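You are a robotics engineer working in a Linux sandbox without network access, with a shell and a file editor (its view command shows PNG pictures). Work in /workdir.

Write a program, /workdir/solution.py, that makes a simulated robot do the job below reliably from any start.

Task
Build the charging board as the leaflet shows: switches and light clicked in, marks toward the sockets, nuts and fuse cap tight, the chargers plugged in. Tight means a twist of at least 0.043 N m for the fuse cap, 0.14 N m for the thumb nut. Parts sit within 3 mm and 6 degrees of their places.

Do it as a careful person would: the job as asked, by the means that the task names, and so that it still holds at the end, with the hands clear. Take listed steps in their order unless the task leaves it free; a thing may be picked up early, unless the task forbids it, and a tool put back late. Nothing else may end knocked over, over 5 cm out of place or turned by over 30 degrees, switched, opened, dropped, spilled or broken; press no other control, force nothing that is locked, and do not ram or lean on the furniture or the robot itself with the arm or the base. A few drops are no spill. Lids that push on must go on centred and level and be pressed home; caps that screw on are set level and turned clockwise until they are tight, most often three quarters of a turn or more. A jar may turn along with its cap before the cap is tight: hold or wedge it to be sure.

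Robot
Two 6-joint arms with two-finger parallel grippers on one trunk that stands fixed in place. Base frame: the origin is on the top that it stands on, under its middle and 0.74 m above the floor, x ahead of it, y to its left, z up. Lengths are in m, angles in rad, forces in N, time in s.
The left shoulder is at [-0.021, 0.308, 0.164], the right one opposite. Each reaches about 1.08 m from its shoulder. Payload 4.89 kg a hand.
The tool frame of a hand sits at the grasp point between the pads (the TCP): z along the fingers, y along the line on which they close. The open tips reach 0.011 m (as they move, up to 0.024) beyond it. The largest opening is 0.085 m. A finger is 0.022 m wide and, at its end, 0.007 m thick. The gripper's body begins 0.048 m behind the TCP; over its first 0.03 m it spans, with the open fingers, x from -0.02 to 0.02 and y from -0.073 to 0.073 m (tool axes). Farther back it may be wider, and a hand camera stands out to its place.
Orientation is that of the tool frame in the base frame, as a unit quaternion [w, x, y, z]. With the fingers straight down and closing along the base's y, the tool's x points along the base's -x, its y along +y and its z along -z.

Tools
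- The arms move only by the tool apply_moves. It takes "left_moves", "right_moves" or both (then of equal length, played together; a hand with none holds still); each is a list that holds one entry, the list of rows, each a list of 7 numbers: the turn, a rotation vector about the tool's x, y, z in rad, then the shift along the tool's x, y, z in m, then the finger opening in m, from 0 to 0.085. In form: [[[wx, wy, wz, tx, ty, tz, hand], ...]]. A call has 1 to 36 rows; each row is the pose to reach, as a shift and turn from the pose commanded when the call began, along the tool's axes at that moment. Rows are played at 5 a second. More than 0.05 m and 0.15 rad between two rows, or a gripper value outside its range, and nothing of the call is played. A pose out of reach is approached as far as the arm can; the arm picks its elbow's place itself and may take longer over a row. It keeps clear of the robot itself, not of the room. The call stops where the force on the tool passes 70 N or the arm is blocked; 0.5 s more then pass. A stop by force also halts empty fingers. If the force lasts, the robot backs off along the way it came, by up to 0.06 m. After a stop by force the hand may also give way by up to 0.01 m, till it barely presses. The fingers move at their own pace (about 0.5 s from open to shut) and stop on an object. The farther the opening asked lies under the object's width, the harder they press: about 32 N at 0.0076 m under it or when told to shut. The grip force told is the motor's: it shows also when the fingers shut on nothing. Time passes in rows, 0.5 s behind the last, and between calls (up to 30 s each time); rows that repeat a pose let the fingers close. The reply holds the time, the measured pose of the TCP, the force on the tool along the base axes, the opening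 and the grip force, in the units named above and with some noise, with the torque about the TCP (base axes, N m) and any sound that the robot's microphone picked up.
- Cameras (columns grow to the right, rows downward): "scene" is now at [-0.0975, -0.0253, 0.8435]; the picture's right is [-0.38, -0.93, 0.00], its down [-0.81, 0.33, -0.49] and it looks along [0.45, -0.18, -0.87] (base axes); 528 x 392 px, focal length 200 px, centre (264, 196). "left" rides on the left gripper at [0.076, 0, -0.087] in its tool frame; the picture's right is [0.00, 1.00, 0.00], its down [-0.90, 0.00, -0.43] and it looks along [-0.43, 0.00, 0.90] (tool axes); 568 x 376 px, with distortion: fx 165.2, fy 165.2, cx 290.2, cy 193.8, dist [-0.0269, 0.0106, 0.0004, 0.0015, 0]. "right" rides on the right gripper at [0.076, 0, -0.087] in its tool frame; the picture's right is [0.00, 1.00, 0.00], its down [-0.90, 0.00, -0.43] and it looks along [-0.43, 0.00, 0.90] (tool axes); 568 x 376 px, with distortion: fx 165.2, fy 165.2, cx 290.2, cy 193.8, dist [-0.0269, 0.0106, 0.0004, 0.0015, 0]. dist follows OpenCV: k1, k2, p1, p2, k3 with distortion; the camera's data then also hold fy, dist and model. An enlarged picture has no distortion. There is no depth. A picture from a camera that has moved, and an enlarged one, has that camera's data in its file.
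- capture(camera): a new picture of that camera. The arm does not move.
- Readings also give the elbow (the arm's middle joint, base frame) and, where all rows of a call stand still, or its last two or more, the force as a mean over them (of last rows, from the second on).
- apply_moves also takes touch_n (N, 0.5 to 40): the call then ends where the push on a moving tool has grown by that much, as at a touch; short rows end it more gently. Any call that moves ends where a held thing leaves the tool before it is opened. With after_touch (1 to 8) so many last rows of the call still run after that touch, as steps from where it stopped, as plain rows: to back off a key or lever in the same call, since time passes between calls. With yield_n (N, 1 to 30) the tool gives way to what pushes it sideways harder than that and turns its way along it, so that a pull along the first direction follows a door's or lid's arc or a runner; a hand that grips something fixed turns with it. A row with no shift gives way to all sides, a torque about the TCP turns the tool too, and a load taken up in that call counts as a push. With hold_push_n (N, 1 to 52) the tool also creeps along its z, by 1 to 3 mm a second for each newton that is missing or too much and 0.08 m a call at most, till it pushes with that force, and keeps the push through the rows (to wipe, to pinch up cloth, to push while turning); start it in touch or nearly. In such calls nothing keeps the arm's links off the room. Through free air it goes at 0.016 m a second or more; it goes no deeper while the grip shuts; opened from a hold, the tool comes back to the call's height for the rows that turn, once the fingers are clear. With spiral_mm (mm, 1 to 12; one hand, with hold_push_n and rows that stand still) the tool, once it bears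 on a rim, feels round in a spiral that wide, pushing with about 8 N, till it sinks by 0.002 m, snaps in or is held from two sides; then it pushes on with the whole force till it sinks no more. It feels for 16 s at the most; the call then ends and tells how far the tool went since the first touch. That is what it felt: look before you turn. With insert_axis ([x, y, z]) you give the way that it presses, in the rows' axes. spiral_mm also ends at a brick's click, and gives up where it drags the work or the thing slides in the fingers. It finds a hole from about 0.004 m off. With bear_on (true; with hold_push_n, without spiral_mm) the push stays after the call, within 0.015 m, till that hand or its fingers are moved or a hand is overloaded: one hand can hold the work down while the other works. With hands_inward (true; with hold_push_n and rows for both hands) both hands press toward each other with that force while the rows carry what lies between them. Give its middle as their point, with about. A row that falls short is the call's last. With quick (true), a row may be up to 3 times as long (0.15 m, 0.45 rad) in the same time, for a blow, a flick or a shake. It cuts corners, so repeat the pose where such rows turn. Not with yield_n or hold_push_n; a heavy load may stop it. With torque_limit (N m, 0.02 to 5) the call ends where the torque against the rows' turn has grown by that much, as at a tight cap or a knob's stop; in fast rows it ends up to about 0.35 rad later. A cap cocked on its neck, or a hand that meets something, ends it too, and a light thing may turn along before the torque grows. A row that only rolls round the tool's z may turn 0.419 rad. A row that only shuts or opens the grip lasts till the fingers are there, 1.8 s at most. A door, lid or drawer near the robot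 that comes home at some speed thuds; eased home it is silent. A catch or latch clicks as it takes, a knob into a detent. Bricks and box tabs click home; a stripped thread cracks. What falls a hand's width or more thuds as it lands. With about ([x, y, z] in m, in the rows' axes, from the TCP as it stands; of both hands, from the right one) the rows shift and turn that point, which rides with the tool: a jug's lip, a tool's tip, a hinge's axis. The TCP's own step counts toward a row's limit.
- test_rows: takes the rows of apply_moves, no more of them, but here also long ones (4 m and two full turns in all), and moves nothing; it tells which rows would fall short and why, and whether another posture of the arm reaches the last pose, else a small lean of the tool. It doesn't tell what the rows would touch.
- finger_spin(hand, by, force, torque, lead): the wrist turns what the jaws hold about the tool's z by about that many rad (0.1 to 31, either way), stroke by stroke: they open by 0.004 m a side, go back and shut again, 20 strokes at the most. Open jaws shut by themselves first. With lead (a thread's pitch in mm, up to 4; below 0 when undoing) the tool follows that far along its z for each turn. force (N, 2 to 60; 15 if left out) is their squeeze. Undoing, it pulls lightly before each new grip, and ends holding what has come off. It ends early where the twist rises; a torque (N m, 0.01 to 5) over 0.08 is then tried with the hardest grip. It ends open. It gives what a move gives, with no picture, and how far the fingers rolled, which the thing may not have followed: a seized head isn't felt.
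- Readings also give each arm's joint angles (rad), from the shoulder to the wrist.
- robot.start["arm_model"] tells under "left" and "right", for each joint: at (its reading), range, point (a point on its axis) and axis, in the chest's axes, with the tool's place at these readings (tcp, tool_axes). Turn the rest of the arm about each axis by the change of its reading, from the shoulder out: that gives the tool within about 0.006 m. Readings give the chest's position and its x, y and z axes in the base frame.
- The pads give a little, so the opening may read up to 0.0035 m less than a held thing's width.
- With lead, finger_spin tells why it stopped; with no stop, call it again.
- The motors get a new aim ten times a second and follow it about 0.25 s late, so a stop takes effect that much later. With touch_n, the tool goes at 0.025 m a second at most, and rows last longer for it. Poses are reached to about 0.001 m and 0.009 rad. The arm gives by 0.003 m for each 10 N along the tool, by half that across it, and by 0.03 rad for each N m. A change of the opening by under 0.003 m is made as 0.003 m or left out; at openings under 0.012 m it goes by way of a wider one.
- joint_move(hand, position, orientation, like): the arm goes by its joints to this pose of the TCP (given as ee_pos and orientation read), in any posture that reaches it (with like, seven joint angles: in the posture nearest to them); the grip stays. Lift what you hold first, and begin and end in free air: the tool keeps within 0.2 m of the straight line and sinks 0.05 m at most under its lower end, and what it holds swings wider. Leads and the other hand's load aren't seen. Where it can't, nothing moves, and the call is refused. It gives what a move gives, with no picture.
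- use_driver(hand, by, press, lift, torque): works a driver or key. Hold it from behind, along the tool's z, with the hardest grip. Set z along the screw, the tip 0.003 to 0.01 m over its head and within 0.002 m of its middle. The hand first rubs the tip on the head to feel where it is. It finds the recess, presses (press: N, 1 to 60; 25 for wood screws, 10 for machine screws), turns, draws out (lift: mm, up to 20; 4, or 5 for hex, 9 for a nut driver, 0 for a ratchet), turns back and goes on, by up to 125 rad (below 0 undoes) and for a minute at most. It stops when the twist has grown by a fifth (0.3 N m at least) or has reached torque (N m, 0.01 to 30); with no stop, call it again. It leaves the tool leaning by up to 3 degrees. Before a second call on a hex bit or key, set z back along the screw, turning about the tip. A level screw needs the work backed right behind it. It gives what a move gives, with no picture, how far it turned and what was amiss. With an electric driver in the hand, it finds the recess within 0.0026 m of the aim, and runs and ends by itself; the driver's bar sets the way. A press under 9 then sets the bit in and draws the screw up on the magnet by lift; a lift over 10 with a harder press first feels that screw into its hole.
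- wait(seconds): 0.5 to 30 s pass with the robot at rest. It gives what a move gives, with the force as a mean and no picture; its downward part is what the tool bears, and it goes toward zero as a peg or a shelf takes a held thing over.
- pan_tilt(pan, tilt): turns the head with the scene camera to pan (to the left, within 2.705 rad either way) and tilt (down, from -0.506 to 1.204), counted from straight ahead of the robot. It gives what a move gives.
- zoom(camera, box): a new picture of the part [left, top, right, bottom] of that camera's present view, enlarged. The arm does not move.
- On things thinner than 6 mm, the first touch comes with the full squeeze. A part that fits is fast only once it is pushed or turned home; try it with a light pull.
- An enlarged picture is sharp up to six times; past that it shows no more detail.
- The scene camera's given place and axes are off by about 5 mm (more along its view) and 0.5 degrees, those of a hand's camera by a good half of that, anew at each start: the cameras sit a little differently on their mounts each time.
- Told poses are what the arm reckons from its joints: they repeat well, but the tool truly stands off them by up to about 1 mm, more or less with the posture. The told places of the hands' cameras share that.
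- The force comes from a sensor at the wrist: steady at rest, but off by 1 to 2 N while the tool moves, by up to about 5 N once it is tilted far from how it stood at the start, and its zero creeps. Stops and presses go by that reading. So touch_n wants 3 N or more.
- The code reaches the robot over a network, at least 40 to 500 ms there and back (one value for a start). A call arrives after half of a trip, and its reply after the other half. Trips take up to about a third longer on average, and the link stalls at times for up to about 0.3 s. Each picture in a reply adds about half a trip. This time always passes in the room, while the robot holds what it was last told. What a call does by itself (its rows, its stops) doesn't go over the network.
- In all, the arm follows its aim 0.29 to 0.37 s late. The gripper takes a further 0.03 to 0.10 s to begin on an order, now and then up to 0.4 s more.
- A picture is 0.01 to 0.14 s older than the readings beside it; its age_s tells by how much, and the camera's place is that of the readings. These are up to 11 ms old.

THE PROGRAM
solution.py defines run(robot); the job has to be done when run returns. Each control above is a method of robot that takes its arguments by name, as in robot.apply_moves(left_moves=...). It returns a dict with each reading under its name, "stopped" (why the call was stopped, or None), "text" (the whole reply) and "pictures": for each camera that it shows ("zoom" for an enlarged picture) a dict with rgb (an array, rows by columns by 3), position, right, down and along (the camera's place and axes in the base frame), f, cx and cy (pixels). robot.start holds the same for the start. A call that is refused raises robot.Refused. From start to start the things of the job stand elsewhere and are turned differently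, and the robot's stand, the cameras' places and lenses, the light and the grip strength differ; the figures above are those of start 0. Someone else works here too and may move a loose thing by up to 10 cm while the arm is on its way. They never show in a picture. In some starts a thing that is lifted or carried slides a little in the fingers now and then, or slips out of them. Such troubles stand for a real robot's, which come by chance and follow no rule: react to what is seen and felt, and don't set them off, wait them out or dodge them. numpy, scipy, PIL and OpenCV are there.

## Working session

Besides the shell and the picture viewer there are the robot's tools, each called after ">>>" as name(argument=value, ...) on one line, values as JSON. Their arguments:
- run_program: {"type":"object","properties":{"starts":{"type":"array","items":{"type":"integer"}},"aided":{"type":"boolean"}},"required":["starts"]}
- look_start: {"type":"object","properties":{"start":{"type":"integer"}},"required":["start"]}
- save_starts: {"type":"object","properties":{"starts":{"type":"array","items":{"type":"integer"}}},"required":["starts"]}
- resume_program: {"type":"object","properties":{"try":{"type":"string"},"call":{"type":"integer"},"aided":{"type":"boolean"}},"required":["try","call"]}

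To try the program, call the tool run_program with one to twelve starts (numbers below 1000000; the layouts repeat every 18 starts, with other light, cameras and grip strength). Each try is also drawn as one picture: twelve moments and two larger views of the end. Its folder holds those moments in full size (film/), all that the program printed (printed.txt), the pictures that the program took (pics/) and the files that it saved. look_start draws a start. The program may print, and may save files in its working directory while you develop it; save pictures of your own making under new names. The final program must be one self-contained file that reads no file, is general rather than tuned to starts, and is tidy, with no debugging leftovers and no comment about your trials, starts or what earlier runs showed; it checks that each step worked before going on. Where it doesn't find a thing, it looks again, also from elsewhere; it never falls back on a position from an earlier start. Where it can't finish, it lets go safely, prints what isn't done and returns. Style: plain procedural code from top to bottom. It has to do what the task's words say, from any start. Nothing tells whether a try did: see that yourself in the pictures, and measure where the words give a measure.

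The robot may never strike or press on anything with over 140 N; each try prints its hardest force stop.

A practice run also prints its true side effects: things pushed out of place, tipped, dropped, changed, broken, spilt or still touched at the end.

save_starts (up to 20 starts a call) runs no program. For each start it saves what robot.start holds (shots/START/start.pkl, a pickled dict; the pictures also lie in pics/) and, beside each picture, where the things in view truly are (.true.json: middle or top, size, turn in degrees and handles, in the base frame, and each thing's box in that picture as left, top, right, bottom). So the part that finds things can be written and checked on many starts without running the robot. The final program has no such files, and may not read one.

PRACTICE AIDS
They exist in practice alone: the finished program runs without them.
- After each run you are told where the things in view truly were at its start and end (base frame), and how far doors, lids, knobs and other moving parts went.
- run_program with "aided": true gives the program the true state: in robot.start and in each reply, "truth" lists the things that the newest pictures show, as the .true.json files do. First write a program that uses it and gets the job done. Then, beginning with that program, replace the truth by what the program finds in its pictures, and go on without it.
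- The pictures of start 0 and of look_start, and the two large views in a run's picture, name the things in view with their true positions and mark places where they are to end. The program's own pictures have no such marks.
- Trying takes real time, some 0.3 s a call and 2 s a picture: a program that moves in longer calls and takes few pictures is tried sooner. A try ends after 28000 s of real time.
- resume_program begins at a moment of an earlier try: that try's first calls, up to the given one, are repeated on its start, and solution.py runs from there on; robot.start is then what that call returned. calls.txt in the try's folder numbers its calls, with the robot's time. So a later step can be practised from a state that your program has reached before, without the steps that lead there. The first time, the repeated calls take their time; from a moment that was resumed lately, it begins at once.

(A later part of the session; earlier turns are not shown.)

```bash
cd /workdir; cat src/50_vision.py
```

```text
# ---------------------------------------------------------------- pictures

POLE = [(np.array([a]), np.array([b]), radius) for a, b, radius in (
    ((0, 0, 0.01), (0, 0, 0.04), 0.056), ((-0.105, 0, 0.097), (0.045, 0, 0.097), 0.033), ((-0.015, 0, 0.1), (-0.14, 0, 0.7), 0.025))]


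def told_view(raw):
    """The camera's pose as the robot tells it."""
    axes = np.stack([raw["right"], raw["down"], raw["along"]], axis=1)
    return pose(raw["position"], Rotation.from_matrix(axes).as_matrix())


def view(picture):
    """The camera's true pose, as far as it is known."""
    return picture["told"] @ state["mount"][picture["camera"]]


def project(picture, points):
    """Pixel places of points."""
    v = carry(inverse(view(picture)), points)
    return v[..., :2] / np.maximum(v[..., 2:], 1e-3) * picture["f"] + picture["centre"]


def unproject(picture, pixels, height=0.0):
    """The points at that height that these pixels show."""
    T = view(picture)
    flat = (np.asarray(pixels) - picture["centre"]) / picture["f"]
    rays = flat @ T[:3, :2].T + T[:3, 2]
    return T[:3, 3] + rays * (height - T[2, 3]) / np.minimum(rays[..., 2:], -0.02)


def robot_depth(picture):
    """For each pixel, how far off it shows the robot itself; far where it does not."""
    balls = [link_balls(POLE)[0]] + [np.column_stack([drum(60, y, (120, 18)), np.full(24, 0.024)]) for y in (-420, 420)]
    for hand in HANDS:
        balls += [link_balls(arm(hand, posture(hand))[1])[0] + (0, 0, 0, 0.012),
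                  placed(tool(hand)[None], hand_balls(gap(hand)))[0] + (0, 0, 0, 0.0015 if hand == picture["camera"] else 0.012)]
    balls = np.vstack(balls)
    v = carry(inverse(view(picture)), balls[:, :3])
    reach = np.linalg.norm(v, axis=1)
    depth = np.full(picture["rgb"].shape[:2], 9, np.float32)
    for k in np.argsort(-reach):
        if v[k, 2] > balls[k, 3] + 0.002:
            axis = v[k] / reach[k]
            across = np.cross(axis, EY) / np.linalg.norm(np.cross(axis, EY))
            ring = drum(0, 0, (2000 * balls[k, 3] * reach[k] / np.sqrt(reach[k] ** 2 - balls[k, 3] ** 2), 0))
            rim = carry(view(picture), v[k] + ring[:, :2] @ [across, np.cross(axis, across)])
            cv2.fillConvexPoly(depth, np.clip(project(picture, rim), -9999, 9999).round().astype(np.int32), float(reach[k]))
    return depth


def prepare(camera, raw):
    """A camera's picture with what the matching needs."""
    picture = {"camera": camera, "told": told_view(raw), "rgb": raw["rgb"], "f": raw["f"],
               "centre": np.array([raw["cx"], raw["cy"]]) - 0.5,
               "root": cv2.GaussianBlur(np.sqrt(raw["rgb"].astype(np.float32)), (0, 0), 0.9)}
    picture["robot"] = robot_depth(picture)
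    return picture


def take(hand, points):
    """A picture from a hand's camera, enlarged to show these points."""
    raw = state["robot"].start["pictures"][hand]
    size = np.array(raw["rgb"].shape[1::-1])
    v = carry(inverse(tool(hand) @ state["eye"][hand]), points)
    flat = np.clip(v[:, :2] / np.maximum(v[:, 2:], 0.01), -2, 2)
    pixels = flat * (1 + raw["dist"][0] * np.minimum(np.sum(flat ** 2, axis=1, keepdims=True), 1)) * raw["f"] + (raw["cx"], raw["cy"])
    pixels = np.clip(pixels, 0, size)
    half = size / 2 * np.clip(np.max((np.ptp(pixels, axis=0) + 8) / size), 1 / 6, 0.9)
    middle = np.clip((pixels.min(0) + pixels.max(0)) / 2, half, size - half)
    box = np.concatenate([middle - half, middle + half]).round().astype(int).tolist()
    raw = call("zoom", camera=hand, box=box)["pictures"]["zoom"]
    note_tool(hand, told_view(raw) @ inverse(state["eye"][hand]))
    return prepare(hand, raw)


def outline(thing, margin=0.0):
    """Points round a thing."""
    points = carry(thing["T"], MODELS[thing["kind"]]["hull"])
    return (points[:, None] + margin * np.array([EX, -EX, EY, -EY])).reshape(-1, 3) if margin else points


def cast(things, eye, targets):
    """For rays from eye through targets: where each first meets a thing, as a share of the way, and the colour there."""
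    nearest, colours = np.full(len(targets), np.inf), np.full(len(targets), GREY)
    reach = np.linalg.norm(targets - eye, axis=1)
    ways = (targets - eye) / reach[:, None]
    for thing in things:
        model, local = MODELS[thing["kind"]], carry(inverse(thing["T"]), eye)
        towards = carry(thing["T"], model["middle"]) - eye
        aimed = np.flatnonzero(towards @ towards - np.maximum(ways @ towards, 0) ** 2 < model["radius"] ** 2)
        if not len(aimed):
            continue
        rays = ways[aimed] @ thing["T"][:3, :3]
        for planes, colour, (middle, radius) in zip(model["planes"], model["colours"], model["bounds"]):
            near = np.flatnonzero((middle - local) @ (middle - local) - (rays @ (middle - local)) ** 2 < radius ** 2)
            if not len(near):
                continue
            heights = planes[:, :3] @ local + planes[:, 3]
            closing = -(planes[:, :3] / np.where(np.abs(heights) < 1e-9, 1e-9, heights)[:, None]) @ rays[near].T
            enter = closing[heights > 0].min(0, initial=1e9)
            leave = closing[heights <= 0].max(0, initial=0)
            near = aimed[near]
            hit = (enter > leave) & (enter * reach[near] * np.minimum(nearest[near], 1e6) > 1)
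            nearest[near[hit]] = 1 / (enter[hit] * reach[near[hit]])
            colours[near[hit]] = colour
            if colour == BLACK and hit.any():
                faces = planes[heights > 0][closing[heights > 0][:, hit].argmin(0), :3]
                colours[near[hit][faces @ thing["T"][2, :3] > 0.95]] = GLOSS
    return nearest, colours


# ---------------------------------------------------------------- fitting things to the edges in pictures

def parts_on(thing):
    return [part for part in state["things"] if part.get("on") is thing]


def visible_edges(picture, thing, others, most=600):
    """The edge samples in view of a thing and of what is fitted to it.

    Gives points and tangents in the thing's frame, and the colour step that is due across each.
    """
    pieces = []
    for part in [thing] + parts_on(thing):
        points, tangents, step = own_edges(picture, part, others, most if part is thing or part["kind"] in LARGE else most // 6)
        frame = inverse(thing["T"]) @ part["T"]
        pieces.append((carry(frame, points), tangents @ frame[:3, :3].T, step))
    return [np.vstack(piece) for piece in zip(*pieces)]


def own_edges(picture, thing, others, most):
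    eye, T = view(picture)[:3, 3], thing["T"]
    edges = MODELS[thing["kind"]]["edges"]
    front = [np.sum((edges[:, :3] - carry(inverse(T), eye)) * edges[:, k:k + 3], axis=1) < 0 for k in (6, 9)]
    edges = edges[(front[0] != front[1]) | (front[0] & (edges[:, 12] > 0))]
    pixels = project(picture, carry(T, edges[:, :3])).round().astype(int)
    inside = np.all((pixels > 4) & (pixels < np.array(picture["rgb"].shape[1::-1]) - 5), axis=1)
    edges, pixels = edges[inside], pixels[inside]
    edges = edges[picture["robot"][pixels[:, 1], pixels[:, 0]] > np.linalg.norm(carry(T, edges[:, :3]) - eye, axis=1)]
    edges = edges[np.linspace(0, len(edges) - 1, min(most, len(edges))).astype(int)]
    points = carry(T, edges[:, :3])
    across = np.cross(points - eye, edges[:, 3:6] @ T[:3, :3].T)
    reach, lengths = np.linalg.norm(points - eye, axis=1), np.linalg.norm(across, axis=1)
    across *= (np.maximum(0.4 * MM, 0.8 * reach / picture["f"]) / np.maximum(lengths, 1e-9))[:, None]
    others = [o for o in others if o is not thing]
    depth, colours = (a.reshape(3, -1) for a in cast([thing] + others, eye, np.vstack([points, points + across, points - across])))
    beside = cast(others, eye, np.vstack([points + 3 * across, points - 3 * across]))[0].reshape(2, -1).min(0)
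    keep = ((1 - depth[0]) * reach < 0.6 * MM) & ((1 - beside) * reach < 4 * MM) & (lengths > 0.25 * reach)
    step = np.sqrt(PALETTE[colours[1]]) - np.sqrt(PALETTE[colours[2]])
    return edges[keep, :3], edges[keep, 3:6], step[keep]


def find_edges(picture, T, edges, reach):
    """For each edge sample: its normal in the picture, the offset along it to the best edge within reach pixels, and its strength."""
    points, tangents, step = edges
    pixels = project(picture, carry(T, points))
    along = project(picture, carry(T, points + 1e-4 * tangents)) - pixels
    normals = along[:, ::-1] * (-1, 1) / np.maximum(np.linalg.norm(along, axis=1, keepdims=True), 1e-9)
    offsets = np.arange(-reach - 1, reach + 1.01, 0.5)
    spots = (pixels + offsets[:, None, None] * normals).astype(np.float32)
    profile = cv2.remap(picture["root"], spots[..., 0], spots[..., 1], cv2.INTER_LINEAR, borderMode=cv2.BORDER_REPLICATE)
    change, size = profile[2:] - profile[:-2], np.linalg.norm(step, axis=1)
    signed, plain = np.sum(change * step, axis=2) / np.maximum(size, 1e-6), np.linalg.norm(change, axis=2)
    strength = np.where(size > 1.5, np.maximum(signed, 0.3 * plain), 0.6 * plain)
    peak = (strength[1:-1] >= strength[:-2]) & (strength[1:-1] > strength[2:])
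    merit = np.sqrt(strength[1:-1]) * peak * np.exp(-(offsets[2:-2, None] / reach) ** 2)
    best, n = merit.argmax(0) + 1, np.arange(len(pixels))
    a, b, c = strength[best - 1, n], strength[best, n], strength[best + 1, n]
    fine = np.clip(0.25 * (a - c) / np.minimum(a - 2 * b + c, -1e-9), -0.25, 0.25)
    return normals, offsets[best + 1] + fine, b * (merit.max(0) > 0)


def edge_terms(picture, thing, edges, reach):
    """The offsets to the picture's edges, their weights, and how they answer to a shift and turn of the thing."""
    normals, offsets, strength = find_edges(picture, thing["T"], edges, reach)
    T, points = view(picture), carry(thing["T"], edges[0])
    v = carry(inverse(T), points)
    slope = np.column_stack([normals, -np.sum(normals * v[:, :2], axis=1) / v[:, 2]]) * picture["f"] / v[:, 2:] @ T[:3, :3].T
    weights = np.minimum(strength / 0.35, 1) * (strength > 0.06) / (1 + (offsets / (0.25 * reach)) ** 2) ** 2 / 4
    of_thing = np.hstack([slope, np.cross(points - thing["T"][:3, 3], slope)])
    of_camera = -np.hstack([slope @ T[:3, :3], np.cross(points - T[:3, 3], slope) @ T[:3, :3]])
    return offsets, weights, of_thing, of_camera


def flat(slide=0.01, swing=0.2):
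    """The freedom of a thing that rests on a level top: each row is a likely shift and turn."""
    return np.diag([slide, slide, 0, 0, 0, swing])[[0, 1, 5]]


def fit(pictures, loose, error, others, mount=0.0):
    """Move things, given as (thing, freedom), till their edges lie on those of the pictures.

    They may be off by error to begin with. With mount, the pictures' camera is set right too.
    """
    bounds = np.cumsum([6 + 3 * len(pictures)] + [len(freedom) for _, freedom in loose])
    total = np.zeros(bounds[-1])
    play_of_mount, wobble = mount * np.array([1, 1, 1, 2, 2, 2]), 0.1 * mount
    for turn_ in range(9):
        normal, pull = np.eye(len(total)), -total
        if turn_ % 3 == 0:
            edges = [[visible_edges(picture, thing, others) for thing, _ in loose] for picture in pictures]
        for i, picture in enumerate(pictures):
            for k, (thing, freedom) in enumerate(loose):
                if len(edges[i][k][0]) < 6:
                    continue
                scale = picture["f"] / np.linalg.norm(thing["T"][:3, 3] - view(picture)[:3, 3])
                reach = np.ceil(np.clip(1.5 * error * scale * 0.65 ** turn_, 2, 40))
                offsets, weights, of_thing, of_camera = edge_terms(picture, thing, edges[i][k], reach)
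                terms = np.hstack([of_camera * play_of_mount, of_camera[:, :3] * wobble, of_thing @ freedom.T])
                which = np.r_[:6, 6 + 3 * i:9 + 3 * i, bounds[k]:bounds[k + 1]]
                normal[np.ix_(which, which)] += terms.T @ (terms * weights[:, None])
                pull[which] += terms.T @ (weights * offsets)
        change = np.linalg.solve(normal, pull)
        total += change
        poses = [nudged(thing["T"], change[bounds[k]:bounds[k + 1]] @ freedom) for k, (thing, freedom) in enumerate(loose)]
        for (thing, _), T in zip(loose, poses):
            place(thing, T)
        if mount:
            camera = pictures[0]["camera"]
            state["mount"][camera] = state["mount"][camera] @ nudged(np.eye(4), change[:6] * play_of_mount)
            for i, picture in enumerate(pictures):
                picture["told"] = picture["told"] @ pose(change[6 + 3 * i:9 + 3 * i] * wobble)


def scan(picture, thing, freedom, step, others):
    """Of all poses within the freedom of a thing, about step apart, the one whose edges the picture shows best."""
    points, tangents, due = visible_edges(picture, thing, others, 400)
    clear = np.linalg.norm(due, axis=1) > 2.5
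    if clear.sum() < 12:
        return thing["T"]
    across = np.cross(points - carry(inverse(thing["T"]), view(picture)[:3, 3]), tangents)
    across *= 0.7 * step / np.linalg.norm(across, axis=1, keepdims=True)
    sides = np.stack([points + across, points - across])[:, clear] @ thing["T"][:3, :3].T
    counts = (np.linalg.norm(freedom * np.repeat([1, MODELS[thing["kind"]]["radius"]], 3), axis=1) / step).astype(int)
    changes = np.stack(np.meshgrid(*(np.arange(-n, n + 1) / max(n, 1) for n in counts)), axis=-1).reshape(-1, len(counts)) @ freedom
    scores = []
    for batch in np.array_split(changes, len(changes) // 1000 + 1):
        turns, places = Rotation.from_rotvec(batch[:, 3:]).as_matrix(), thing["T"][:3, 3] + batch[:, None, :3]
        a, b = (pixels_at(picture["root"], project(picture, side @ turns.transpose(0, 2, 1) + places)) for side in sides)
        scores += list(np.clip(np.sum((a - b) * due[clear], axis=2) / np.sum(due[clear] ** 2, axis=1), -0.1, 0.3).mean(1))
    return nudged(thing["T"], changes[np.argmax(scores)])


def in_view(picture, thing):
    """The share of a thing that the picture shows."""
    points = outline(thing)
    depth = pixels_at(picture["robot"], project(picture, points)[None])[0]
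    return np.mean(depth > np.linalg.norm(points - view(picture)[:3, 3], axis=1))


def support(picture, thing, others):
    """The share of a thing's clear edges that the picture bears out; zero if too few are in view."""
    edges = visible_edges(picture, thing, others)
    clear = np.linalg.norm(edges[2], axis=1) > 2.5
    if clear.sum() < 12:
        return 0.0
    scale = picture["f"] / np.linalg.norm(thing["T"][:3, 3] - view(picture)[:3, 3])
    allowed = max(1.0, max(0.5 * MM, 0.007 * MODELS[thing["kind"]]["radius"]) * scale)
    _, offsets, strength = find_edges(picture, thing["T"], [part[clear] for part in edges], np.ceil(2 * allowed))
    return np.mean((np.abs(offsets) < allowed) & (strength > 0.2))


def place(thing, T):
    """Give a thing a new pose; what is fitted to it goes along."""
    for part in parts_on(thing):
        place(part, T @ inverse(thing["T"]) @ part["T"])
    thing["T"] = T
    for hand, held in state["held"].items():
        if held is thing:
            thing["grip"] = inverse(tool(hand)) @ T
```

```bash
cd /workdir; cat src/55_finding.py src/60_survey.py
```

```text
# ---------------------------------------------------------------- finding things by their colours

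def tones(rgb, grey):
    """Lightness, warmth and greenness of colours, counted from the table's grey."""
    r, g, b = np.moveaxis(np.log((np.asarray(rgb, np.float32) + 12) / (np.asarray(grey, np.float32) + 12)), -1, 0)
    return np.stack([(r + g + b) / 3, (r - b) / 2, g - (r + b) / 2], axis=-1)


def pixels_at(image, pixels, outside=0):
    pixels = pixels.astype(np.float32)
    return cv2.remap(image, pixels[..., 0], pixels[..., 1], cv2.INTER_LINEAR, borderValue=outside)


def grid(columns, rows):
    return np.stack(np.meshgrid(columns, rows), axis=-1)


def expected(picture, things, pixels):
    """The colours that these things would give the pixels, and the heights at which they would."""
    eye = view(picture)[:3, 3]
    share, colours = cast(things, eye, unproject(picture, pixels.reshape(-1, 2)))
    return colours.reshape(pixels.shape[:-1]), eye[2] * (1 - np.minimum(share, 1)).reshape(pixels.shape[:-1])


def even_out(picture):
    """Give a picture its tones, freed of the light's strength and colour."""
    height, width = picture["rgb"].shape[:2]
    pixels = grid(np.arange(4, width, 8), np.arange(4, height, 8))
    colours = expected(picture, state["things"], pixels)[0]
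    greys = np.log((pixels_at(cv2.blur(picture["rgb"].astype(np.float32), (5, 5)), pixels) + 12) / (PALETTE[colours] + 12))
    usable = (pixels_at(picture["robot"], pixels) > 8.9) & (inside_table(unproject(picture, pixels)) > 0)
    trust = usable * np.select([colours == GREY, colours == WHITE, colours == BROWN], [1, 0.1, 0.03]) + 1e-6
    x, y = np.moveaxis(pixels / width - 0.5, -1, 0)
    terms = np.stack([1 + 0 * x, x, y, x * x, x * y, y * y], axis=-1)
    field = np.median(greys[trust >= np.sort(trust, axis=None)[-150]], axis=0)
    for tolerance in (0.3, 0.2, 0.15):
        weighted = terms * (trust / (1 + np.sum(((greys - field) / tolerance) ** 2, axis=2)) ** 3)[..., None]
        stiffness = np.diag([0, 1, 1, 1, 1, 1]) * (0.001 * weighted[..., 0].sum() + 0.2)
        field = terms @ np.linalg.solve(np.tensordot(weighted, terms, ((0, 1), (0, 1))) + stiffness, np.tensordot(weighted, greys, ((0, 1), (0, 1))))
    picture["tones"] = tones(picture["rgb"], cv2.resize(np.exp(field) * (PALETTE[GREY] + 12) - 12, (width, height)))


def likeness(seen):
    """How well tones answer to each colour of the palette, from 0 down to -4; shade may darken them."""
    hues, light = tones(PALETTE, PALETTE[GREY])[:, 1:], seen[..., :1]
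    off = (seen[..., None, 1:] - hues) / (0.03 + 0.25 * np.abs(hues) + 0.03 * np.clip(-light, 0, 2)[..., None])
    return -np.minimum(np.maximum(DARKEST - light, 0) / 0.28 + (np.maximum(light - LIGHTEST, 0) / 0.17) ** 2
                       + np.sum(off ** 2, axis=-1) / 2, 4)


def gains(picture, pixels, step, things, height):
    """At each of these pixels, step apart: how much better each colour would explain it than the things do.

    Also the height at which the things show there, which is infinite where the robot hides the view.
    What is sought is at most of this height.
    """
    if "tones" not in picture:
        even_out(picture)
    fits = likeness(pixels_at(cv2.blur(picture["tones"], (int(step) | 1,) * 2), pixels))
    colours, heights = expected(picture, things, pixels)
    gain = fits - np.take_along_axis(fits, colours[..., None], axis=2)
    gain *= np.where((colours != GREY)[..., None] & (gain > 0), 0.4, 1)
    over_table = np.maximum(inside_table(unproject(picture, pixels)), inside_table(unproject(picture, pixels, height))) > -0.01
    heights[pixels_at(picture["robot"], pixels) < 8.9] = np.inf
    return (np.where(over_table[..., None], gain, -0.5) * (heights < height + 0.02)[..., None]).astype(np.float32), heights


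def grain(image, faint):
    """The direction of an image's edges, as vectors of twice the angle; about one long where the step is over faint."""
    gx, gy = (cv2.Sobel(image, cv2.CV_32F, *order) / 8 for order in ((1, 0), (0, 1)))
    field = np.stack([np.sum(gx * gx - gy * gy, axis=2), np.sum(2 * gx * gy, axis=2)], axis=-1)
    return field / (np.linalg.norm(field, axis=2, keepdims=True) + faint ** 2)


def sharp_edges(picture, pixels, step):
    """The grain of the picture at these pixels, step apart, without the soft edges of shadows."""
    if "grain" not in picture:
        root = picture["root"]
        picture["grain"] = grain(root, 0.2) * np.linalg.norm(grain(root - cv2.GaussianBlur(root, (0, 0), 2), 0.15), axis=2, keepdims=True)
    field = pixels_at(cv2.blur(picture["grain"], (int(2 * step) | 1,) * 2), pixels) * max(step, 1.5) * 0.8
    return np.float32(field / np.maximum(np.linalg.norm(field, axis=2, keepdims=True), 1))


def middle_of(thing):
    return carry(thing["T"], MODELS[thing["kind"]]["middle"])


def slid_to(picture, thing, pixel):
    """The thing slid on its level till its middle shows at the pixel."""
    middle = middle_of(thing)
    return dict(thing, T=shift(*unproject(picture, pixel, middle[2]) - middle) @ thing["T"])


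def odds(thing):
    """How likely it is for a thing to rest as it does."""
    kind, up, raised_up = thing["kind"], thing["T"][2, :3], outline(thing)[:, 2].min() > 0.005
    if up[2] > 0.5:
        return (1 if raised_up else 0.4) if kind in CHARGERS else (0.6 if raised_up else 1)
    if up[2] < -0.5:
        return 0.3
    return (1 if kind in LYING and (kind in ROUND or up[0] > 0.5) else 0.7) * (0.6 if raised_up else 1)


def locate(picture, pixel, guesses, span, others, cells=14):
    """The guesses, each slid to where it explains the picture best within span of the pixel; the best comes first.

    A guess's score grows with its gain, its area and the edges that it meets; its fill is the mean gain,
    and seen the share of it that is in view.
    """
    guesses = [slid_to(picture, guess, pixel) for guess in guesses]
    scale = picture["f"] / np.linalg.norm(middle_of(guesses[0]) - view(picture)[:3, 3])
    extents = [np.abs(project(picture, outline(guess)) - pixel).max() for guess in guesses]
    step = max(max(extents) / cells, 1.0)
    play_ = int(span * scale / step + 0.5)
    steps = np.arange(-cells - play_, cells + play_ + 1) * step
    pixels = pixel + grid(steps, steps)
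    top = max(outline(guess)[:, 2].max() for guess in guesses)
    gain, fronts = gains(picture, pixels, step, others, top)
    seen = fronts < top + 0.02
    edges = sharp_edges(picture, pixels, step) * seen[..., None]
    results = []
    for guess, extent in zip(guesses, extents):
        spare = max(cells - int(extent / step) - 1, 0)
        wide, narrow = (slice(k, len(steps) - k) for k in (spare, spare + play_))
        colours, heights = expected(picture, [guess], pixels[narrow, narrow])
        scores = np.zeros((2 * play_ + 1,) * 2, np.float32)
        for colour in set(np.unique(colours)) - {GREY}:
            scores += cv2.matchTemplate(gain[wide, wide, colour], np.float32(colours == colour), cv2.TM_CCORR)
        due = grain(np.sqrt(PALETTE[colours]), 0.5)
        met = cv2.matchTemplate(edges[wide, wide], due, cv2.TM_CCORR)
        owed = cv2.matchTemplate(np.float32(seen[wide, wide]), np.linalg.norm(due, axis=2), cv2.TM_CCORR)
        sharpness = np.maximum(met, 1) ** 2 / (owed + 5)
        row, column = np.unravel_index((np.maximum(scores, 0) * sharpness).argmax(), scores.shape)
        window = np.s_[spare + row:spare + row + len(colours), spare + column:spare + column + len(colours)]
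        shown = (colours != GREY) & (heights > fronts[window] - 0.004)
        total = np.take_along_axis(gain[window], colours[..., None], axis=2)[shown].sum()
        results.append(dict(slid_to(picture, guess, pixel + (np.array([column, row]) - play_) * step),
                            score=max(total, 0) * sharpness[row, column] * (step / scale) ** 3 * odds(guess),
                            fill=total / max(shown.sum(), 1), seen=shown.sum() / max(np.sum(colours != GREY), 1)))
    return sorted(results, key=lambda result: -result["score"])


def rested(kind, T, top=0.0):
    """The pose T lowered or raised till the thing rests at the height top."""
    return raised(T, top + FEET * (kind == "base") - carry(T, MODELS[kind]["hull"])[:, 2].min())


def guesses_for(kind, top=0.0):
    """The ways in which such a thing may rest on a top of this height."""
    lies = [np.eye(4), spin(EY, PI), spin(EY, -PI / 2), spin(EX, PI / 2), spin(EY, PI / 2), spin(EX, -PI / 2)]
    lies = lies[:(0 if top else 1) if kind in FURNITURE else 3 if kind in ROUND else 6 if kind in CHARGERS else 4]
    lies = [rested(kind, T, top) for T in lies]
    if kind in CHARGERS:
        lies[0] = shift(0, 0, top) if top == RACK_TOP else rested(kind, spin(EX, 0.2), top)
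    yaws = np.linspace(0, 2 * PI, 48 if kind in LARGE else 16, endpoint=False)
    return [{"kind": kind, "T": spin(EZ, yaw) @ T} for T in lies for yaw in (yaws[:1] if kind in ROUND and abs(T[2, 2]) > 0.9 else yaws)]


def twins(thing):
    """The poses in which a thing would show about the same outline."""
    kind, T = thing["kind"], thing["T"]
    if kind in ROUND:
        turns = [np.eye(4), spin(EY, PI)]
    else:
        quarters = (0,) if kind in ("leaflet", "rack", "stand") else (0, 2) if kind in LARGE + ("small switch",) else range(4)
        turns = [spin(EZ, k * PI / 2) for k in quarters]
    about, lowest = pose(MODELS[kind]["boxes"][0][0][:3, 3] if kind in CHARGERS else MODELS[kind]["middle"]), outline(thing)[:, 2].min()
    lowest -= FEET * (kind == "base")
    poses = [T @ about @ change for change in turns]
    if kind in CHARGERS and abs(T[2, 2]) < 0.5:
        poses = [nudged(P, (0, 0, 0, 0, 0, k * PI / 2)) for P in poses for k in range(4)]
    return [rested(kind, P @ inverse(about), lowest) for P in poses]


def pin_down(picture, guesses, error, others):
    """Fit each guess to the picture's edges, and give the one that the picture bears out best."""
    results = []
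    for guess in guesses:
        guess = dict(guess)
        fit([picture], [(guess, flat())], error, others)
        guess.update(locate(picture, project(picture, middle_of(guess)), [guess], 0, others, 30)[0], support=support(picture, guess, others))
        results.append(guess)
    return max(results, key=lambda result: result["score"] * (result["support"] + 0.01))


def identify(picture, pixel, guesses, span, others):
    """What lies at the pixel, and how, if it is one of the guesses; else None."""
    short = {}
    for found in locate(picture, pixel, guesses, span, others):
        if found["fill"] > 0.4 and found["seen"] > 0.25:
            short.setdefault((found["kind"], round(found["T"][2, 2]), round(found["T"][2, 3] / 0.015)), found)
    finer = []
    for found in list(short.values())[:4]:
        radius = MODELS[found["kind"]]["radius"]
        near = [dict(found, T=nudged(found["T"], (0, 0, 0, 0, 0, yaw))) for yaw in np.linspace(-0.2, 0.2, 7)]
        finer.append(locate(picture, project(picture, middle_of(found)), near, 0.15 * radius, others, 20)[0])
    if not finer:
        return None
    found = pin_down(picture, finer, 0.08 * radius + 0.001, others)
    alike = [locate(picture, project(picture, middle_of(twin)), [twin], 0.005, others, 20)[0]
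             for twin in (dict(found, T=T) for T in twins(found))]
    found = pin_down(picture, [found] + sorted(alike, key=lambda twin: -twin["score"])[:4], 0.002, others)
    inside = placed(found["T"][None], load_balls(found["kind"], np.eye(4)))
    roomy = box_gaps(inside, boxes_of(others) + MAST)[0] > -0.008
    return found if roomy and inside_table(middle_of(found)) > 0.01 and found["fill"] > 0.6 and found["support"] > 0.85 - 0.3 * found["seen"] else None


def of_kind(kind):
    return [thing for thing in state["things"] if thing["kind"] == kind]


def forget(thing):
    state["things"] = [o for o in all_but(thing) if o.get("on") is not thing]


def discover(picture, kinds, tries):
    """Explain what is new in the picture by such things of these kinds as are missing."""
    size = max(MODELS[kind]["radius"] for kind in kinds)
    step = max(size / 16 * picture["f"] / view(picture)[2, 3], 2)
    pixels = grid(*(np.arange(0, n, step) for n in picture["rgb"].shape[1::-1]))
    fresh = np.ones(pixels.shape[:2], np.uint8)
    gain = None
    while tries:
        missing = [kind for kind in kinds if len(of_kind(kind)) < COUNTS[kind]]
        if not missing:
            return
        if gain is None:
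            gain = gains(picture, pixels, step, state["things"], max(MODELS[kind]["hull"][:, 2].max() for kind in kinds))[0]
        colours = [colour for kind in missing for colour in MODELS[kind]["colours"][:1 if kind in LARGE else None]]
        news = cv2.GaussianBlur(gain[..., colours].max(2, initial=0), (0, 0), 5 if kinds[0] in LARGE else 2) * fresh
        row, column = np.unravel_index(news.argmax(), news.shape)
        if news.max() < 0.5:
            return
        pixel = pixels[row, column]
        guesses = [guess for top in tops_at(picture, pixel) for kind in missing for guess in guesses_for(kind, top)]
        found = identify(picture, pixel, guesses, 0.7 * size, state["things"])
        if found:
            state["things"].append(found)
            gain = None
        else:
            patches = cv2.connectedComponents(np.uint8(news > 0.6 * news.max()))[1]
            fresh[cv2.dilate(np.uint8(patches == patches[row, column]), np.ones((7, 7))) > 0] = 0
            tries -= 1


def tops_at(picture, pixel):
    """The heights of the tops on which something may rest that shows at this pixel."""
    covered = any("on" in cover for cover in of_kind("cover"))
    tops = [0.0]
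    for kind, top in (("base", BASE_TOP + COVER_TOP * covered), ("rack", RACK_TOP), ("cover", COVER_TOP)):
        for thing in of_kind(kind):
            point = carry(inverse(thing["T"]), unproject(picture, pixel, top + 0.015))
            if "on" not in thing and np.all(np.abs(point[:2]) < MODELS[kind]["hull"][:, :2].max(0) + 0.015):
                tops.append(top)
    return tops


# ---------------------------------------------------------------- the table, seen from above

def find_table(picture):
    """Note the outline of the grey top that the robot stands on, and the wall where there is one."""
    ground = np.stack(np.meshgrid(np.arange(-0.8, 1.4, 0.005), np.arange(-1.3, 1.3, 0.005), 0.0), axis=-1)[:, :, 0]
    pixels = project(picture, ground)
    seen = pixels_at(picture["robot"], pixels) > 8.9
    colours = pixels_at(cv2.GaussianBlur(picture["rgb"].astype(np.float32), (0, 0), 1.2), pixels)
    near = seen & (np.linalg.norm(ground, axis=2) < 0.25)
    light, warmth, green = np.moveaxis(tones(colours, np.median(colours[near], axis=0)), -1, 0)
    even = cv2.morphologyEx(light, cv2.MORPH_GRADIENT, np.ones((5, 5))) < 0.15
    grey = even & seen & (np.abs(warmth) < 0.05) & (np.abs(green) < 0.04) & (np.abs(light) < 0.6)
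    grey = cv2.morphologyEx(grey.astype(np.uint8), cv2.MORPH_OPEN, np.ones((7, 7)))
    _, patches, sizes, _ = cv2.connectedComponentsWithStats(grey)
    top = ground[(grey > 0) & (sizes[patches, cv2.CC_STAT_AREA] > 400)]
    wall = ground[even & seen & (green > 0.09) & (np.linalg.norm(ground, axis=2) < 1.4)]
    if len(wall) > 2000:
        angles, distances = np.radians(np.arange(0, 360, 0.5)), np.arange(0, 1.5, 0.004)
        wrong = [np.searchsorted(np.sort(wall[::5] @ n), distances) - np.searchsorted(np.sort(top[::5] @ n), distances)
                 for n in np.stack([np.cos(angles), np.sin(angles), 0 * angles], axis=1)]
        i, j = np.unravel_index(cv2.GaussianBlur(np.array(wrong, float), (0, 0), 2).argmin(), np.shape(wrong))
        state["room"] = [(spin(EZ, angles[i]) @ shift(distances[j] + 0.5, 0, 0), np.array([0.5, 3, 3]), 0.0)]
        top = top[top @ turn(EZ * angles[i])[:, 0] < distances[j]]
    middle, size, angle = cv2.minAreaRect(top[:, :2].astype(np.float32))
    state["table"] = (shift(*middle, 0) @ spin(EZ, np.radians(angle)), np.array(size) / 2)


def inside_table(points):
    """How far each point lies inside that part of the table which the arms reach."""
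    frame, half = state["table"]
    return np.minimum(np.min(half - np.abs(carry(inverse(frame), points)[..., :2]), axis=-1),
                      0.95 - np.hypot(points[..., 0] - FOOT[0], np.abs(points[..., 1]) + FOOT[1]))


def table_spots(step, margin):
    """Points all over the table."""
    spots = np.stack(np.meshgrid(np.arange(-0.3, 1.1, step), np.arange(-1.2, 1.2, step), 0.0), axis=-1).reshape(-1, 3)
    return spots[inside_table(spots) > margin]


def clear_view(eye):
    """Move the arms to where they hide least of the table from the scene camera."""
    spots = table_spots(0.04, 0.02)
    ways = (spots - eye) / np.linalg.norm(spots - eye, axis=1, keepdims=True)
    worth = np.exp(-np.sum((spots - spots.mean(0)) ** 2, axis=1) / 0.3)
    for hand in HANDS:
        choices = perches(hand)
        balls = link_balls(whole_arm(hand, choices)) - (*eye, 0)
        hidden = np.sum(balls[..., :3] ** 2, axis=2)[..., None] - (balls[..., :3] @ ways.T) ** 2 < (balls[..., 3:] + 0.01) ** 2
        costs = hidden.any(1) @ worth + 0.15 * effort(choices, posture(hand)) ** 2
        any(perch(hand, choices[k]) for k in np.argsort(costs)[:5])


def overview(times=3):
    """The whole table in one fine picture, pieced together from enlarged views of the scene camera."""
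    middle = table_spots(0.05, 0).mean(0) - state["eye"]["scene"]
    call("pan_tilt", pan=float(np.arctan2(middle[1], middle[0])), tilt=1.2)
    clear_view(state["eye"]["scene"])
    raw = call("capture", camera="scene")["pictures"]["scene"]
    wide = prepare("scene", raw)
    find_table(wide)
    size = np.array(raw["rgb"].shape[1::-1])
    spots = table_spots(0.02, 0)
    pixels = np.clip(project(wide, np.vstack([spots, spots + 0.05 * EZ])), 0, size)
    coarse = cv2.resize(raw["rgb"], None, fx=times, fy=times, interpolation=cv2.INTER_CUBIC).astype(np.float32)
    fine, tile = coarse.copy(), size // times
    for top in np.arange(pixels[:, 1].min(), pixels[:, 1].max(), tile[1] - 2):
        band = pixels[(pixels[:, 1] >= top) & (pixels[:, 1] <= top + tile[1]), 0]
        for left in np.arange(band.min(), band.max(), tile[0] - 2):
            corner = np.minimum((left, top), size - tile).astype(int)
            part = call("zoom", camera="scene", box=[*corner.tolist(), *(corner + tile).tolist()])["pictures"]["zoom"]
            scale = times * raw["f"] / part["f"]
            warp = np.array([[scale, 0, times * raw["cx"] - scale * part["cx"]], [0, scale, times * raw["cy"] - scale * part["cy"]]])
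            warp[:, 2] += (scale - 1) / 2
            patch_ = cv2.warpAffine(np.dstack([part["rgb"], np.ones(part["rgb"].shape[:2])]).astype(np.float32), warp, tuple(size * times))
            covered = patch_[..., 3] > 0.999
            fine[covered] = patch_[covered, :3] * np.median((coarse[covered] + 1) / (patch_[covered, :3] + 1), axis=0)
    return prepare("scene", dict(raw, rgb=fine, f=times * raw["f"], cx=times * raw["cx"], cy=times * raw["cy"]))


def find_missing(picture, tries):
    """Add what a wide picture shows of the things that are not known yet."""
    for kind in LARGE:
        picture.pop("tones", None)
        discover(picture, [kind], 3)
    picture.pop("tones", None)
    discover(picture, [kind for kind in COUNTS if kind not in LARGE + ("fuse",)], tries)
    if state["fuse in stand"]:
        for stand in of_kind("stand")[:not of_kind("fuse")]:
            state["things"].append({"kind": "fuse", "T": raised(stand["T"], 0.004), "on": stand})
    else:
        discover(picture, ["fuse"], tries)


def update_from(picture):
    """Bring the list of things up to date with the picture of the whole table."""
    for thing in list(state["things"]):
        if "on" not in thing and thing["kind"] not in ("leaflet", "base") and in_view(picture, thing) > 0.5:
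            trial = dict(thing)
            fit([picture], [(trial, flat())], 0.003, all_but(thing))
            if support(picture, trial, all_but(thing)) < 0.5:
                forget(thing)
    find_missing(picture, 14)


def survey():
    """Look over the whole table with the scene camera."""
    state["overview"] = overview()
    update_from(state["overview"])
    state["cruise"] = CRUISE if of_kind("leaflet") else 0.3


def begin(robot):
    state.update(robot=robot, reply={}, tool={}, eye={}, mount={}, things=[], held={}, room=[], cruise=0.3, adjusted=[], busy=None,
                 barred={hand: [] for hand in HANDS}, lost=[])
    state["fuse in stand"] = True
    note_reply(robot.start)
    for camera, raw in robot.start["pictures"].items():
        state["mount"][camera] = np.eye(4)
        state["eye"][camera] = raw["position"] if camera == "scene" else inverse(tool(camera)) @ told_view(raw)
    state["opening"] = {hand: gap(hand) for hand in HANDS}
    find_table(prepare("scene", robot.start["pictures"]["scene"]))
```

```bash
cd /workdir; cat src/65_looking.py src/70_planning.py
```

```text
# ---------------------------------------------------------------- looking closely

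DOWN = spin(EY, PI)


def board():
    return of_kind("base")[0]


def viewpoints(hand, point, distance, leans):
    """Tool poses that point at a place from this distance, and their postures."""
    turns = np.arange(12) * PI / 6
    tools = np.array([pose(point) @ spin(EZ, a) @ spin(EY, lean) @ DOWN @ spin(EZ, b) @ shift(0, 0, -distance)
                      for lean in leans for a in turns for b in (turns[::3] if lean else [0])])
    gaps = transit_slack(hand, postures(hand, tools), hand_balls(WIDEST), None, boxes_of(state["things"]), stump(other(hand)))
    return tools[gaps > 0.002], postures(hand, tools[gaps > 0.002])


def reconcile(pictures, top):
    """Shift the board, and the camera on its mount, till the pictures agree on where the board is."""
    camera, terms, offsets = pictures[0]["camera"], [np.diag([0.01, 0.01, 0.3, 0.3, 0.3])], [np.zeros(5)]
    for picture in pictures:
        T = view(picture)
        ray = middle_of(top) - T[:3, 3]
        terms.append(np.hstack([np.eye(2), np.outer(ray[:2] / ray[2], T[2, :3]) - T[:2, :3]]))
        offsets.append((scan(picture, top, flat(0.04, 0.03), 0.003, parts_on(top)) - top["T"])[:2, 3])
    change = np.linalg.lstsq(np.vstack(terms), np.concatenate(offsets), rcond=None)[0]
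    place(top, shift(*change[:2], 0) @ top["T"])
    state["mount"][camera] = state["mount"][camera] @ pose(change[2:])
    for error in (0.012, 0.008, 0.004):
        fit(pictures, [(top, flat())], error, state["things"], mount=0.003)


def adjust_camera(hand):
    """Find how a hand's camera truly sits on its mount, from several views of the board."""
    top, pictures, taken = board(), [], []
    for x, lean in ((-0.12, 0.0), (0.12, 0.45), (0.0, 0.45), (-0.12, 0.45)):
        tools, stances = viewpoints(hand, carry(top["T"], (x, 0, 0.02)), 0.16, (lean, 0.6))
        if len(tools):
            novelty = [min([apart(T, before)[1] for before in taken] + [1.6]) for T in tools]
            taken.append(tools[np.argmin(effort(stances, posture(hand)) - 3 * np.array(novelty) - 3 * (-tools[:, 2, 2] > 0.85))])
            travel(hand, taken[-1])
            pictures.append(take(hand, outline(top, 0.02)))
    if len(pictures) < 2:
        raise RuntimeError(f"the {hand} hand cannot look at the board")
    before = top["T"]
    reconcile(pictures, top)
    if min(support(picture, top, state["things"]) for picture in pictures) < 0.7:
        place(top, before)
        state["mount"][hand] = np.eye(4)
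        raise RuntimeError("the views of the board do not agree")
    state["adjusted"].append(hand)
    if len(state["adjusted"]) == 1:
        adjust_scene(top["T"] @ inverse(before))


def adjust_scene(change):
    """Set the scene camera right, and all that it showed, now that the base has been shifted to its true place."""
    picture, base = state["overview"], board()
    state["mount"]["scene"] = inverse(picture["told"]) @ change @ view(picture)
    rest = [thing for thing in all_but(base) if "on" not in thing]
    for thing in rest:
        place(thing, change @ thing["T"])
    fit([picture], [(base, flat(0, 0))] + [(thing, flat()) for thing in rest if thing["kind"] != "leaflet"], 0.003, state["things"], mount=0.003)


def wide_view(hand):
    return take(hand, carry(tool(hand) @ state["eye"][hand], [(-1, -1, 0.1), (1, 1, 0.1)]))


def follow_up(picture, thing, error):
    """Fit a large thing to a picture, also if it is somewhat more than error off; tells whether the picture bears it out."""
    before = thing["T"]
    for slide, swing in ((0, 0), (0.03, 0.15)):
        if slide:
            place(thing, scan(picture, thing, flat(slide, swing), 0.002, state["things"]))
        fit([picture], [(thing, flat())], error, state["things"])
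        if support(picture, thing, state["things"]) > 0.6:
            return True
        place(thing, before)
    return False


def inspect(hand, thing):
    """Look at a loose thing from where the hand is, and note how it truly lies; tells whether it is there."""
    thing = thing.get("on", thing)
    picture = take(hand, outline(thing, 0.04))
    others = all_but(thing, *parts_on(thing))
    for neighbour in others:
        if "on" not in neighbour and neighbour["kind"] != "leaflet" and in_view(picture, neighbour) > 0.4:
            before = neighbour["T"]
            fit([picture], [(neighbour, flat(0.003, 0.03))], 0.003, state["things"])
            if support(picture, neighbour, state["things"]) < 0.75:
                place(neighbour, before)
    pixel = project(picture, middle_of(thing))
    guesses = [guess for top in tops_at(picture, pixel) for guess in guesses_for(thing["kind"], top)]
    found = identify(picture, pixel, guesses + [dict(thing)], 0.02, others)
    if found:
        place(thing, found["T"])
    return bool(found)


def loose(kind):
    """The known things of a kind that are not on the board."""
    return [thing for thing in of_kind(kind) if thing.get("on", thing)["kind"] != "base" or kind == "base"]


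def go_and_look(point):
    """Bring the nearer hand's camera over a place, and note what is new there."""
    views = [(effort(stance, posture(hand)) + 5 * T[2, 2] + 10 * (hand not in state["adjusted"]), hand, T) for hand in HANDS
             for T, stance in zip(*viewpoints(hand, point, 0.16, (0, 0.5)))]
    if views:
        _, hand, goal = min(views, key=lambda choice: choice[0])
        state["opening"][hand] = WIDEST
        travel(hand, goal)
        find_missing(wide_view(hand), 6)


def search(kind):
    """Look for a thing: where one was lost, then over the whole table, then closely from place to place."""
    while state["lost"] and not loose(kind):
        go_and_look(state["lost"].pop())
    if not loose(kind):
        survey()
    spots = table_spots(0.16, 0.05)
    hidden = pixels_at(state["overview"]["robot"], project(state["overview"], spots)[None])[0] < 8.9
    middle = np.mean([thing["T"][:3, 3] for thing in state["things"]] or spots, axis=0)
    for point in spots[np.argsort(np.linalg.norm(spots - middle, axis=1) - 0.25 * hidden)][:24]:
        if loose(kind):
            return
        go_and_look(point)
    if not loose(kind):
        raise LookupError(f"no {kind} is to be found")


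# ---------------------------------------------------------------- choosing grips
# A move tells the hand, the grip (the thing's pose in the tool frame), the width pinched, the opening before that,
# the tool's pose for picking, and the pose (relative to the carrier, if any) in which the thing is to end.

# What the fingers pinch to shift a thing (mm): its widths along x and y, and from where to where along its z.
BODY = {"socket": (50, 50, 1, 18), "main switch": (34, 38, 1, 29), "small switch": (22, 38, 1, 29),
        "pilot light": (13.7, 13.7, 1, 31), "thumb nut": (22, 22, 7, 17), "fuse": (5.5, 5.5, 0, 25),
        "fuse cap": (24, 24, 1, 17), "white charger": (42, 44, 4, 30), "black charger": (42, 44, 4, 30)}
# What they pinch to fit it: the widths along x and y, and where the finger tips may end, the best place first.
HEAD = {"socket": (44.1, 44.1, [(0, 0, 20.5)]), "main switch": (34, 38, [(0, 0, 21)]), "small switch": (22, 38, [(0, 0, 21)]),
        "pilot light": (0, 13.7, [(0, 0, 22)]), "cover": (0, 12, [(0, -4.5, 14.3), (25, -4.5, 14.3)]),
        "thumb nut": (0, 22, [(0, 0, 10)]), "fuse": (0, 5.5, [(0, 0, 19)]), "fuse cap": (0, 24, [(0, 0, 7)]),
        **dict.fromkeys(CHARGERS, (42, 44, [(0, 0, 12), (0, 0, 18)]))}
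RELEASE = 0.005
FINGER_ROOM = 0.002


def grip_on(across, toward, tip, width):
    """The grip whose fingers close along across, point toward, and end at tip, all in the thing's frame."""
    return inverse(pose(tip - toward * tip_reach(width), np.column_stack([np.cross(across, toward), across, toward])))


def same_poses(kind, T):
    """The poses in which a thing cannot be told from how it is; a round one that lies gets a level y axis."""
    if kind not in ROUND:
        return [T]
    if abs(T[2, 2]) > 0.7:
        return [T @ spin(EZ, k * PI / 6) for k in range(12)]
    return [T @ spin(EZ, np.arctan2(T[2, 1], T[2, 0]))]


def hand_room(hand, tools, opening, boxes):
    """The slack of the hand at each of these poses, and on its way straight down to them."""
    tools, gaps = np.array(tools), np.ones(len(tools))
    for height in (0, 0.04, 0.09):
        left = gaps > 0
        stances = postures(hand, raised(tools[left], height))
        gaps[left] = np.minimum(gaps[left], slack(hand, stances, hand_balls(opening), boxes, stump(other(hand)), FINGER_ROOM))
    return gaps


def discomfort(gaps):
    """What it costs to have only so much slack."""
    return 1000 * np.maximum(0.003 - gaps, 0)


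def picks(thing, hand, grip, width, T):
    """The ways in which a hand can take a thing with this grip."""
    tools = np.array([start @ inverse(grip) for start in T])
    boxes = boxes_of(state["things"] if "real" not in thing else all_but(thing["real"]))
    for play_, penalty in ((0.016, 0), (0.009, 2)):
        gaps = hand_room(hand, tools, width + play_, boxes)
        if gaps.max() > 0:
            return [{"hand": hand, "grip": grip, "width": width, "opening": width + play_, "pick": pick,
                     "cost": penalty + discomfort(room) + 0.7 * effort(posture(hand), stance) + 3 * (hand != state["busy"])}
                    for pick, stance, room in zip(tools, postures(hand, tools), gaps) if room > 0]
    return []


def seatings(kind, carrier, seat):
    """The hands, grips and seats with which such a thing can be fitted from above."""
    *widths, tips = HEAD[kind]
    seats = np.array(same_poses(kind, seat))
    results = []
    for hand in HANDS:
        for across, width in zip((EX, EY, -EX, -EY), MM * np.array(widths * 2)):
            for tip in tips if width and (kind not in ROUND or across[1] > 0) else ():
                grip = grip_on(across, -EZ, MM * np.array(tip), width)
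                tools = carrier["T"] @ seats @ inverse(grip)
                gaps = hand_room(hand, tools, width + RELEASE, boxes_of(all_but(*loose(kind))))
                if gaps.max() > 0:
                    results.append((hand, grip, width, seats[gaps > 0], postures(hand, tools[gaps > 0]), discomfort(gaps[gaps > 0])))
                    break
    return results


def final_move(thing, carrier, ways):
    """The best move that takes a thing from where it stands to its seat, or None."""
    moves = []
    for hand, grip, width, seats, stances, costs in ways if thing["T"][2, 2] > 0.95 else ():
        for move in picks(thing, hand, grip, width, same_poses(thing["kind"], thing["T"])):
            total = costs + effort(stances, postures(hand, move["pick"])) + 0.5 * np.abs(stances[:, 5]) + 8 * stances[:, 1]
            moves.append(dict(move, final=True, carrier=carrier, target=seats[total.argmin()], cost=move["cost"] + total.min()))
    return min(moves, key=lambda move: move["cost"], default=None)


def pinch_point(kind, across, toward, ups):
    """Where the finger tips best end on a thing that rests with each of ups upward, and the share of it that they cover."""
    wide_x, wide_y, low, high = np.array(BODY[kind]) * MM
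    side, half = np.cross(across, EZ), 0.0 if kind in ROUND else (wide_y if across[0] else wide_x) / 2 - 0.002
    face = grid(np.linspace(-half, half, 9), np.linspace(low, high, 15)).reshape(-1, 2) @ [side, EZ]
    tips = grid(np.arange(-0.025, 0.0251, MM), np.arange(low - 0.01, high + 0.01, MM)).reshape(-1, 2) @ [side, EZ]
    edge = np.cross(across, toward)
    for up in ups:
        floor = (MODELS[kind]["points"][0] @ up).min()
        tips = tips[tips @ up - 0.011 * abs(edge @ up) > floor + FINGER_ROOM + 0.0006]
    if not len(tips):
        return None, 0.0
    offsets = face - tips[:, None]
    covered = (np.abs(offsets @ edge) < 0.0105) & (offsets @ toward < -0.0005) & (offsets @ toward > -0.026)
    merit = covered.mean(1) - 5 * np.linalg.norm(covered @ face / np.maximum(covered.sum(1), 1)[:, None] - face.mean(0), axis=1)
    return tips[merit.argmax()], covered[merit.argmax()].mean()


def resting_places(thing, rest):
    """Free places where a thing can be set down, turned as rest is: the carrier, if any, and the poses relative to it."""
    kind, real = thing["kind"], thing.get("real", thing)
    turned = np.array([spin(EZ, k * PI / 8) @ rest for k in range(16)])
    if kind in CHARGERS and rest[2, 2] > 0.9:
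        pins = np.vstack(MODELS[kind]["points"][-3:]) @ turned[:, 1, :3].T
        turned[:, 1, 3] = -(pins.max(0) + pins.min(0)) / 2
        carrier, spots = of_kind("rack")[0], np.array([(x, 0, RACK_TOP) for x in np.arange(-0.1, 0.101, 0.02)])
        world, needed = carry(carrier["T"], spots), 0.008
    else:
        turned = np.array([rested(kind, T) for T in turned])
        carrier, spots, needed = None, table_spots(0.04, 0.07), 0.025
        world = spots
    balls = np.column_stack([world + 0.015 * EZ, np.full(len(world), MODELS[kind]["radius"] * 0.85)])
    free = box_gaps(balls[:, None], boxes_of(all_but(real, carrier)) + MAST) > needed
    return carrier, np.array([pose(spot_) @ T for spot_ in spots[free] for T in turned]).reshape(-1, 4, 4)


def shifting_moves(thing, goal, upright):
    """Moves that set a thing down elsewhere, if so asked only upright, the best first."""
    kind, starts = thing["kind"], same_poses(thing["kind"], thing["T"])
    up, real = starts[0][2, :3], thing.get("real", thing)
    moves = []
    for across, width in zip((EX, EY, -EX, -EY), MM * np.array(BODY[kind][:2] * 2)):
        if abs(across @ up) > 0.3 or (len(starts) > 1 and across[1] <= 0):
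            continue
        for then in (EZ,) if upright else (EZ, np.cross(across, EZ), np.cross(EZ, across)):
            if then @ up < -0.5:
                continue
            rest = pose(rotation=np.array([np.cross(across, then), across, then]))
            carrier, targets = resting_places(thing, rest)
            frame = carrier["T"] if carrier else np.eye(4)
            middle = -(up + then) / np.linalg.norm(up + then)
            for lean in (0, 0.5, -0.5, 0.8, -0.8) if then @ up > 0.5 else (0, 0.13, -0.13, 0.26, -0.26):
                toward = turn(across * lean) @ middle
                toward -= across * (across @ toward)
                tip, cover = pinch_point(kind, across, toward, (up, then))
                if cover < 0.15 or not len(targets):
                    continue
                grip = grip_on(across, toward, tip, width)
                for hand in HANDS:
                    for move in sorted(picks(thing, hand, grip, width, starts), key=lambda move: move["cost"])[:1]:
                        tools = frame @ targets @ inverse(grip)
                        stances = postures(hand, tools)
                        to_foot = np.hypot(tools[:, 0, 3] - FOOT[0], np.abs(tools[:, 1, 3]) + FOOT[1])
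                        costs = (move["cost"] + effort(stances, postures(hand, move["pick"])) + 2 * abs(lean) - 2 * cover
                                 + 5 * np.linalg.norm(tools[:, :2, 3] - goal[:2, 3], axis=1) + 60 * np.maximum(0.26 - to_foot, 0))
                        order = np.argsort(costs)
                        order = order[arm(hand, stances[order])[2]]
                        order = order[np.unique(np.geomspace(10, len(order) + 9, 150).astype(int) - 10)] if len(order) else order
                        gaps = hand_room(hand, tools[order], width + 0.012, boxes_of(all_but(real)))
                        moves += [dict(move, final=False, carrier=carrier, target=targets[k], cost=costs[k] + discomfort(room))
                                  for k, room in zip(order, gaps) if room > 0]
    return sorted(moves, key=lambda move: move["cost"])


def end_pose(move):
    return move["carrier"]["T"] @ move["target"] if move["carrier"] else move["target"]


def plan(thing, carrier, seat):
    """The first move of the shortest way to bring a thing to its seat on the carrier, or None."""
    def first_move(thing_, stops):
        if not stops:
            return final_move(thing_, carrier, ways)
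        moves = shifting_moves(thing_, carrier["T"] @ seat, stops == 1)
        for k in np.unique(np.geomspace(1, len(moves), 30 if stops == 1 else 6).astype(int) - 1) if moves else ():
            if first_move({"kind": thing["kind"], "T": end_pose(moves[k]), "real": thing}, stops - 1):
                return moves[k]
        return None

    ways = seatings(thing["kind"], carrier, seat)
    for stops in range(3 if thing["kind"] in BODY else 1) if ways else ():
        move = first_move(thing, stops)
        if move:
            return move
    return None
```

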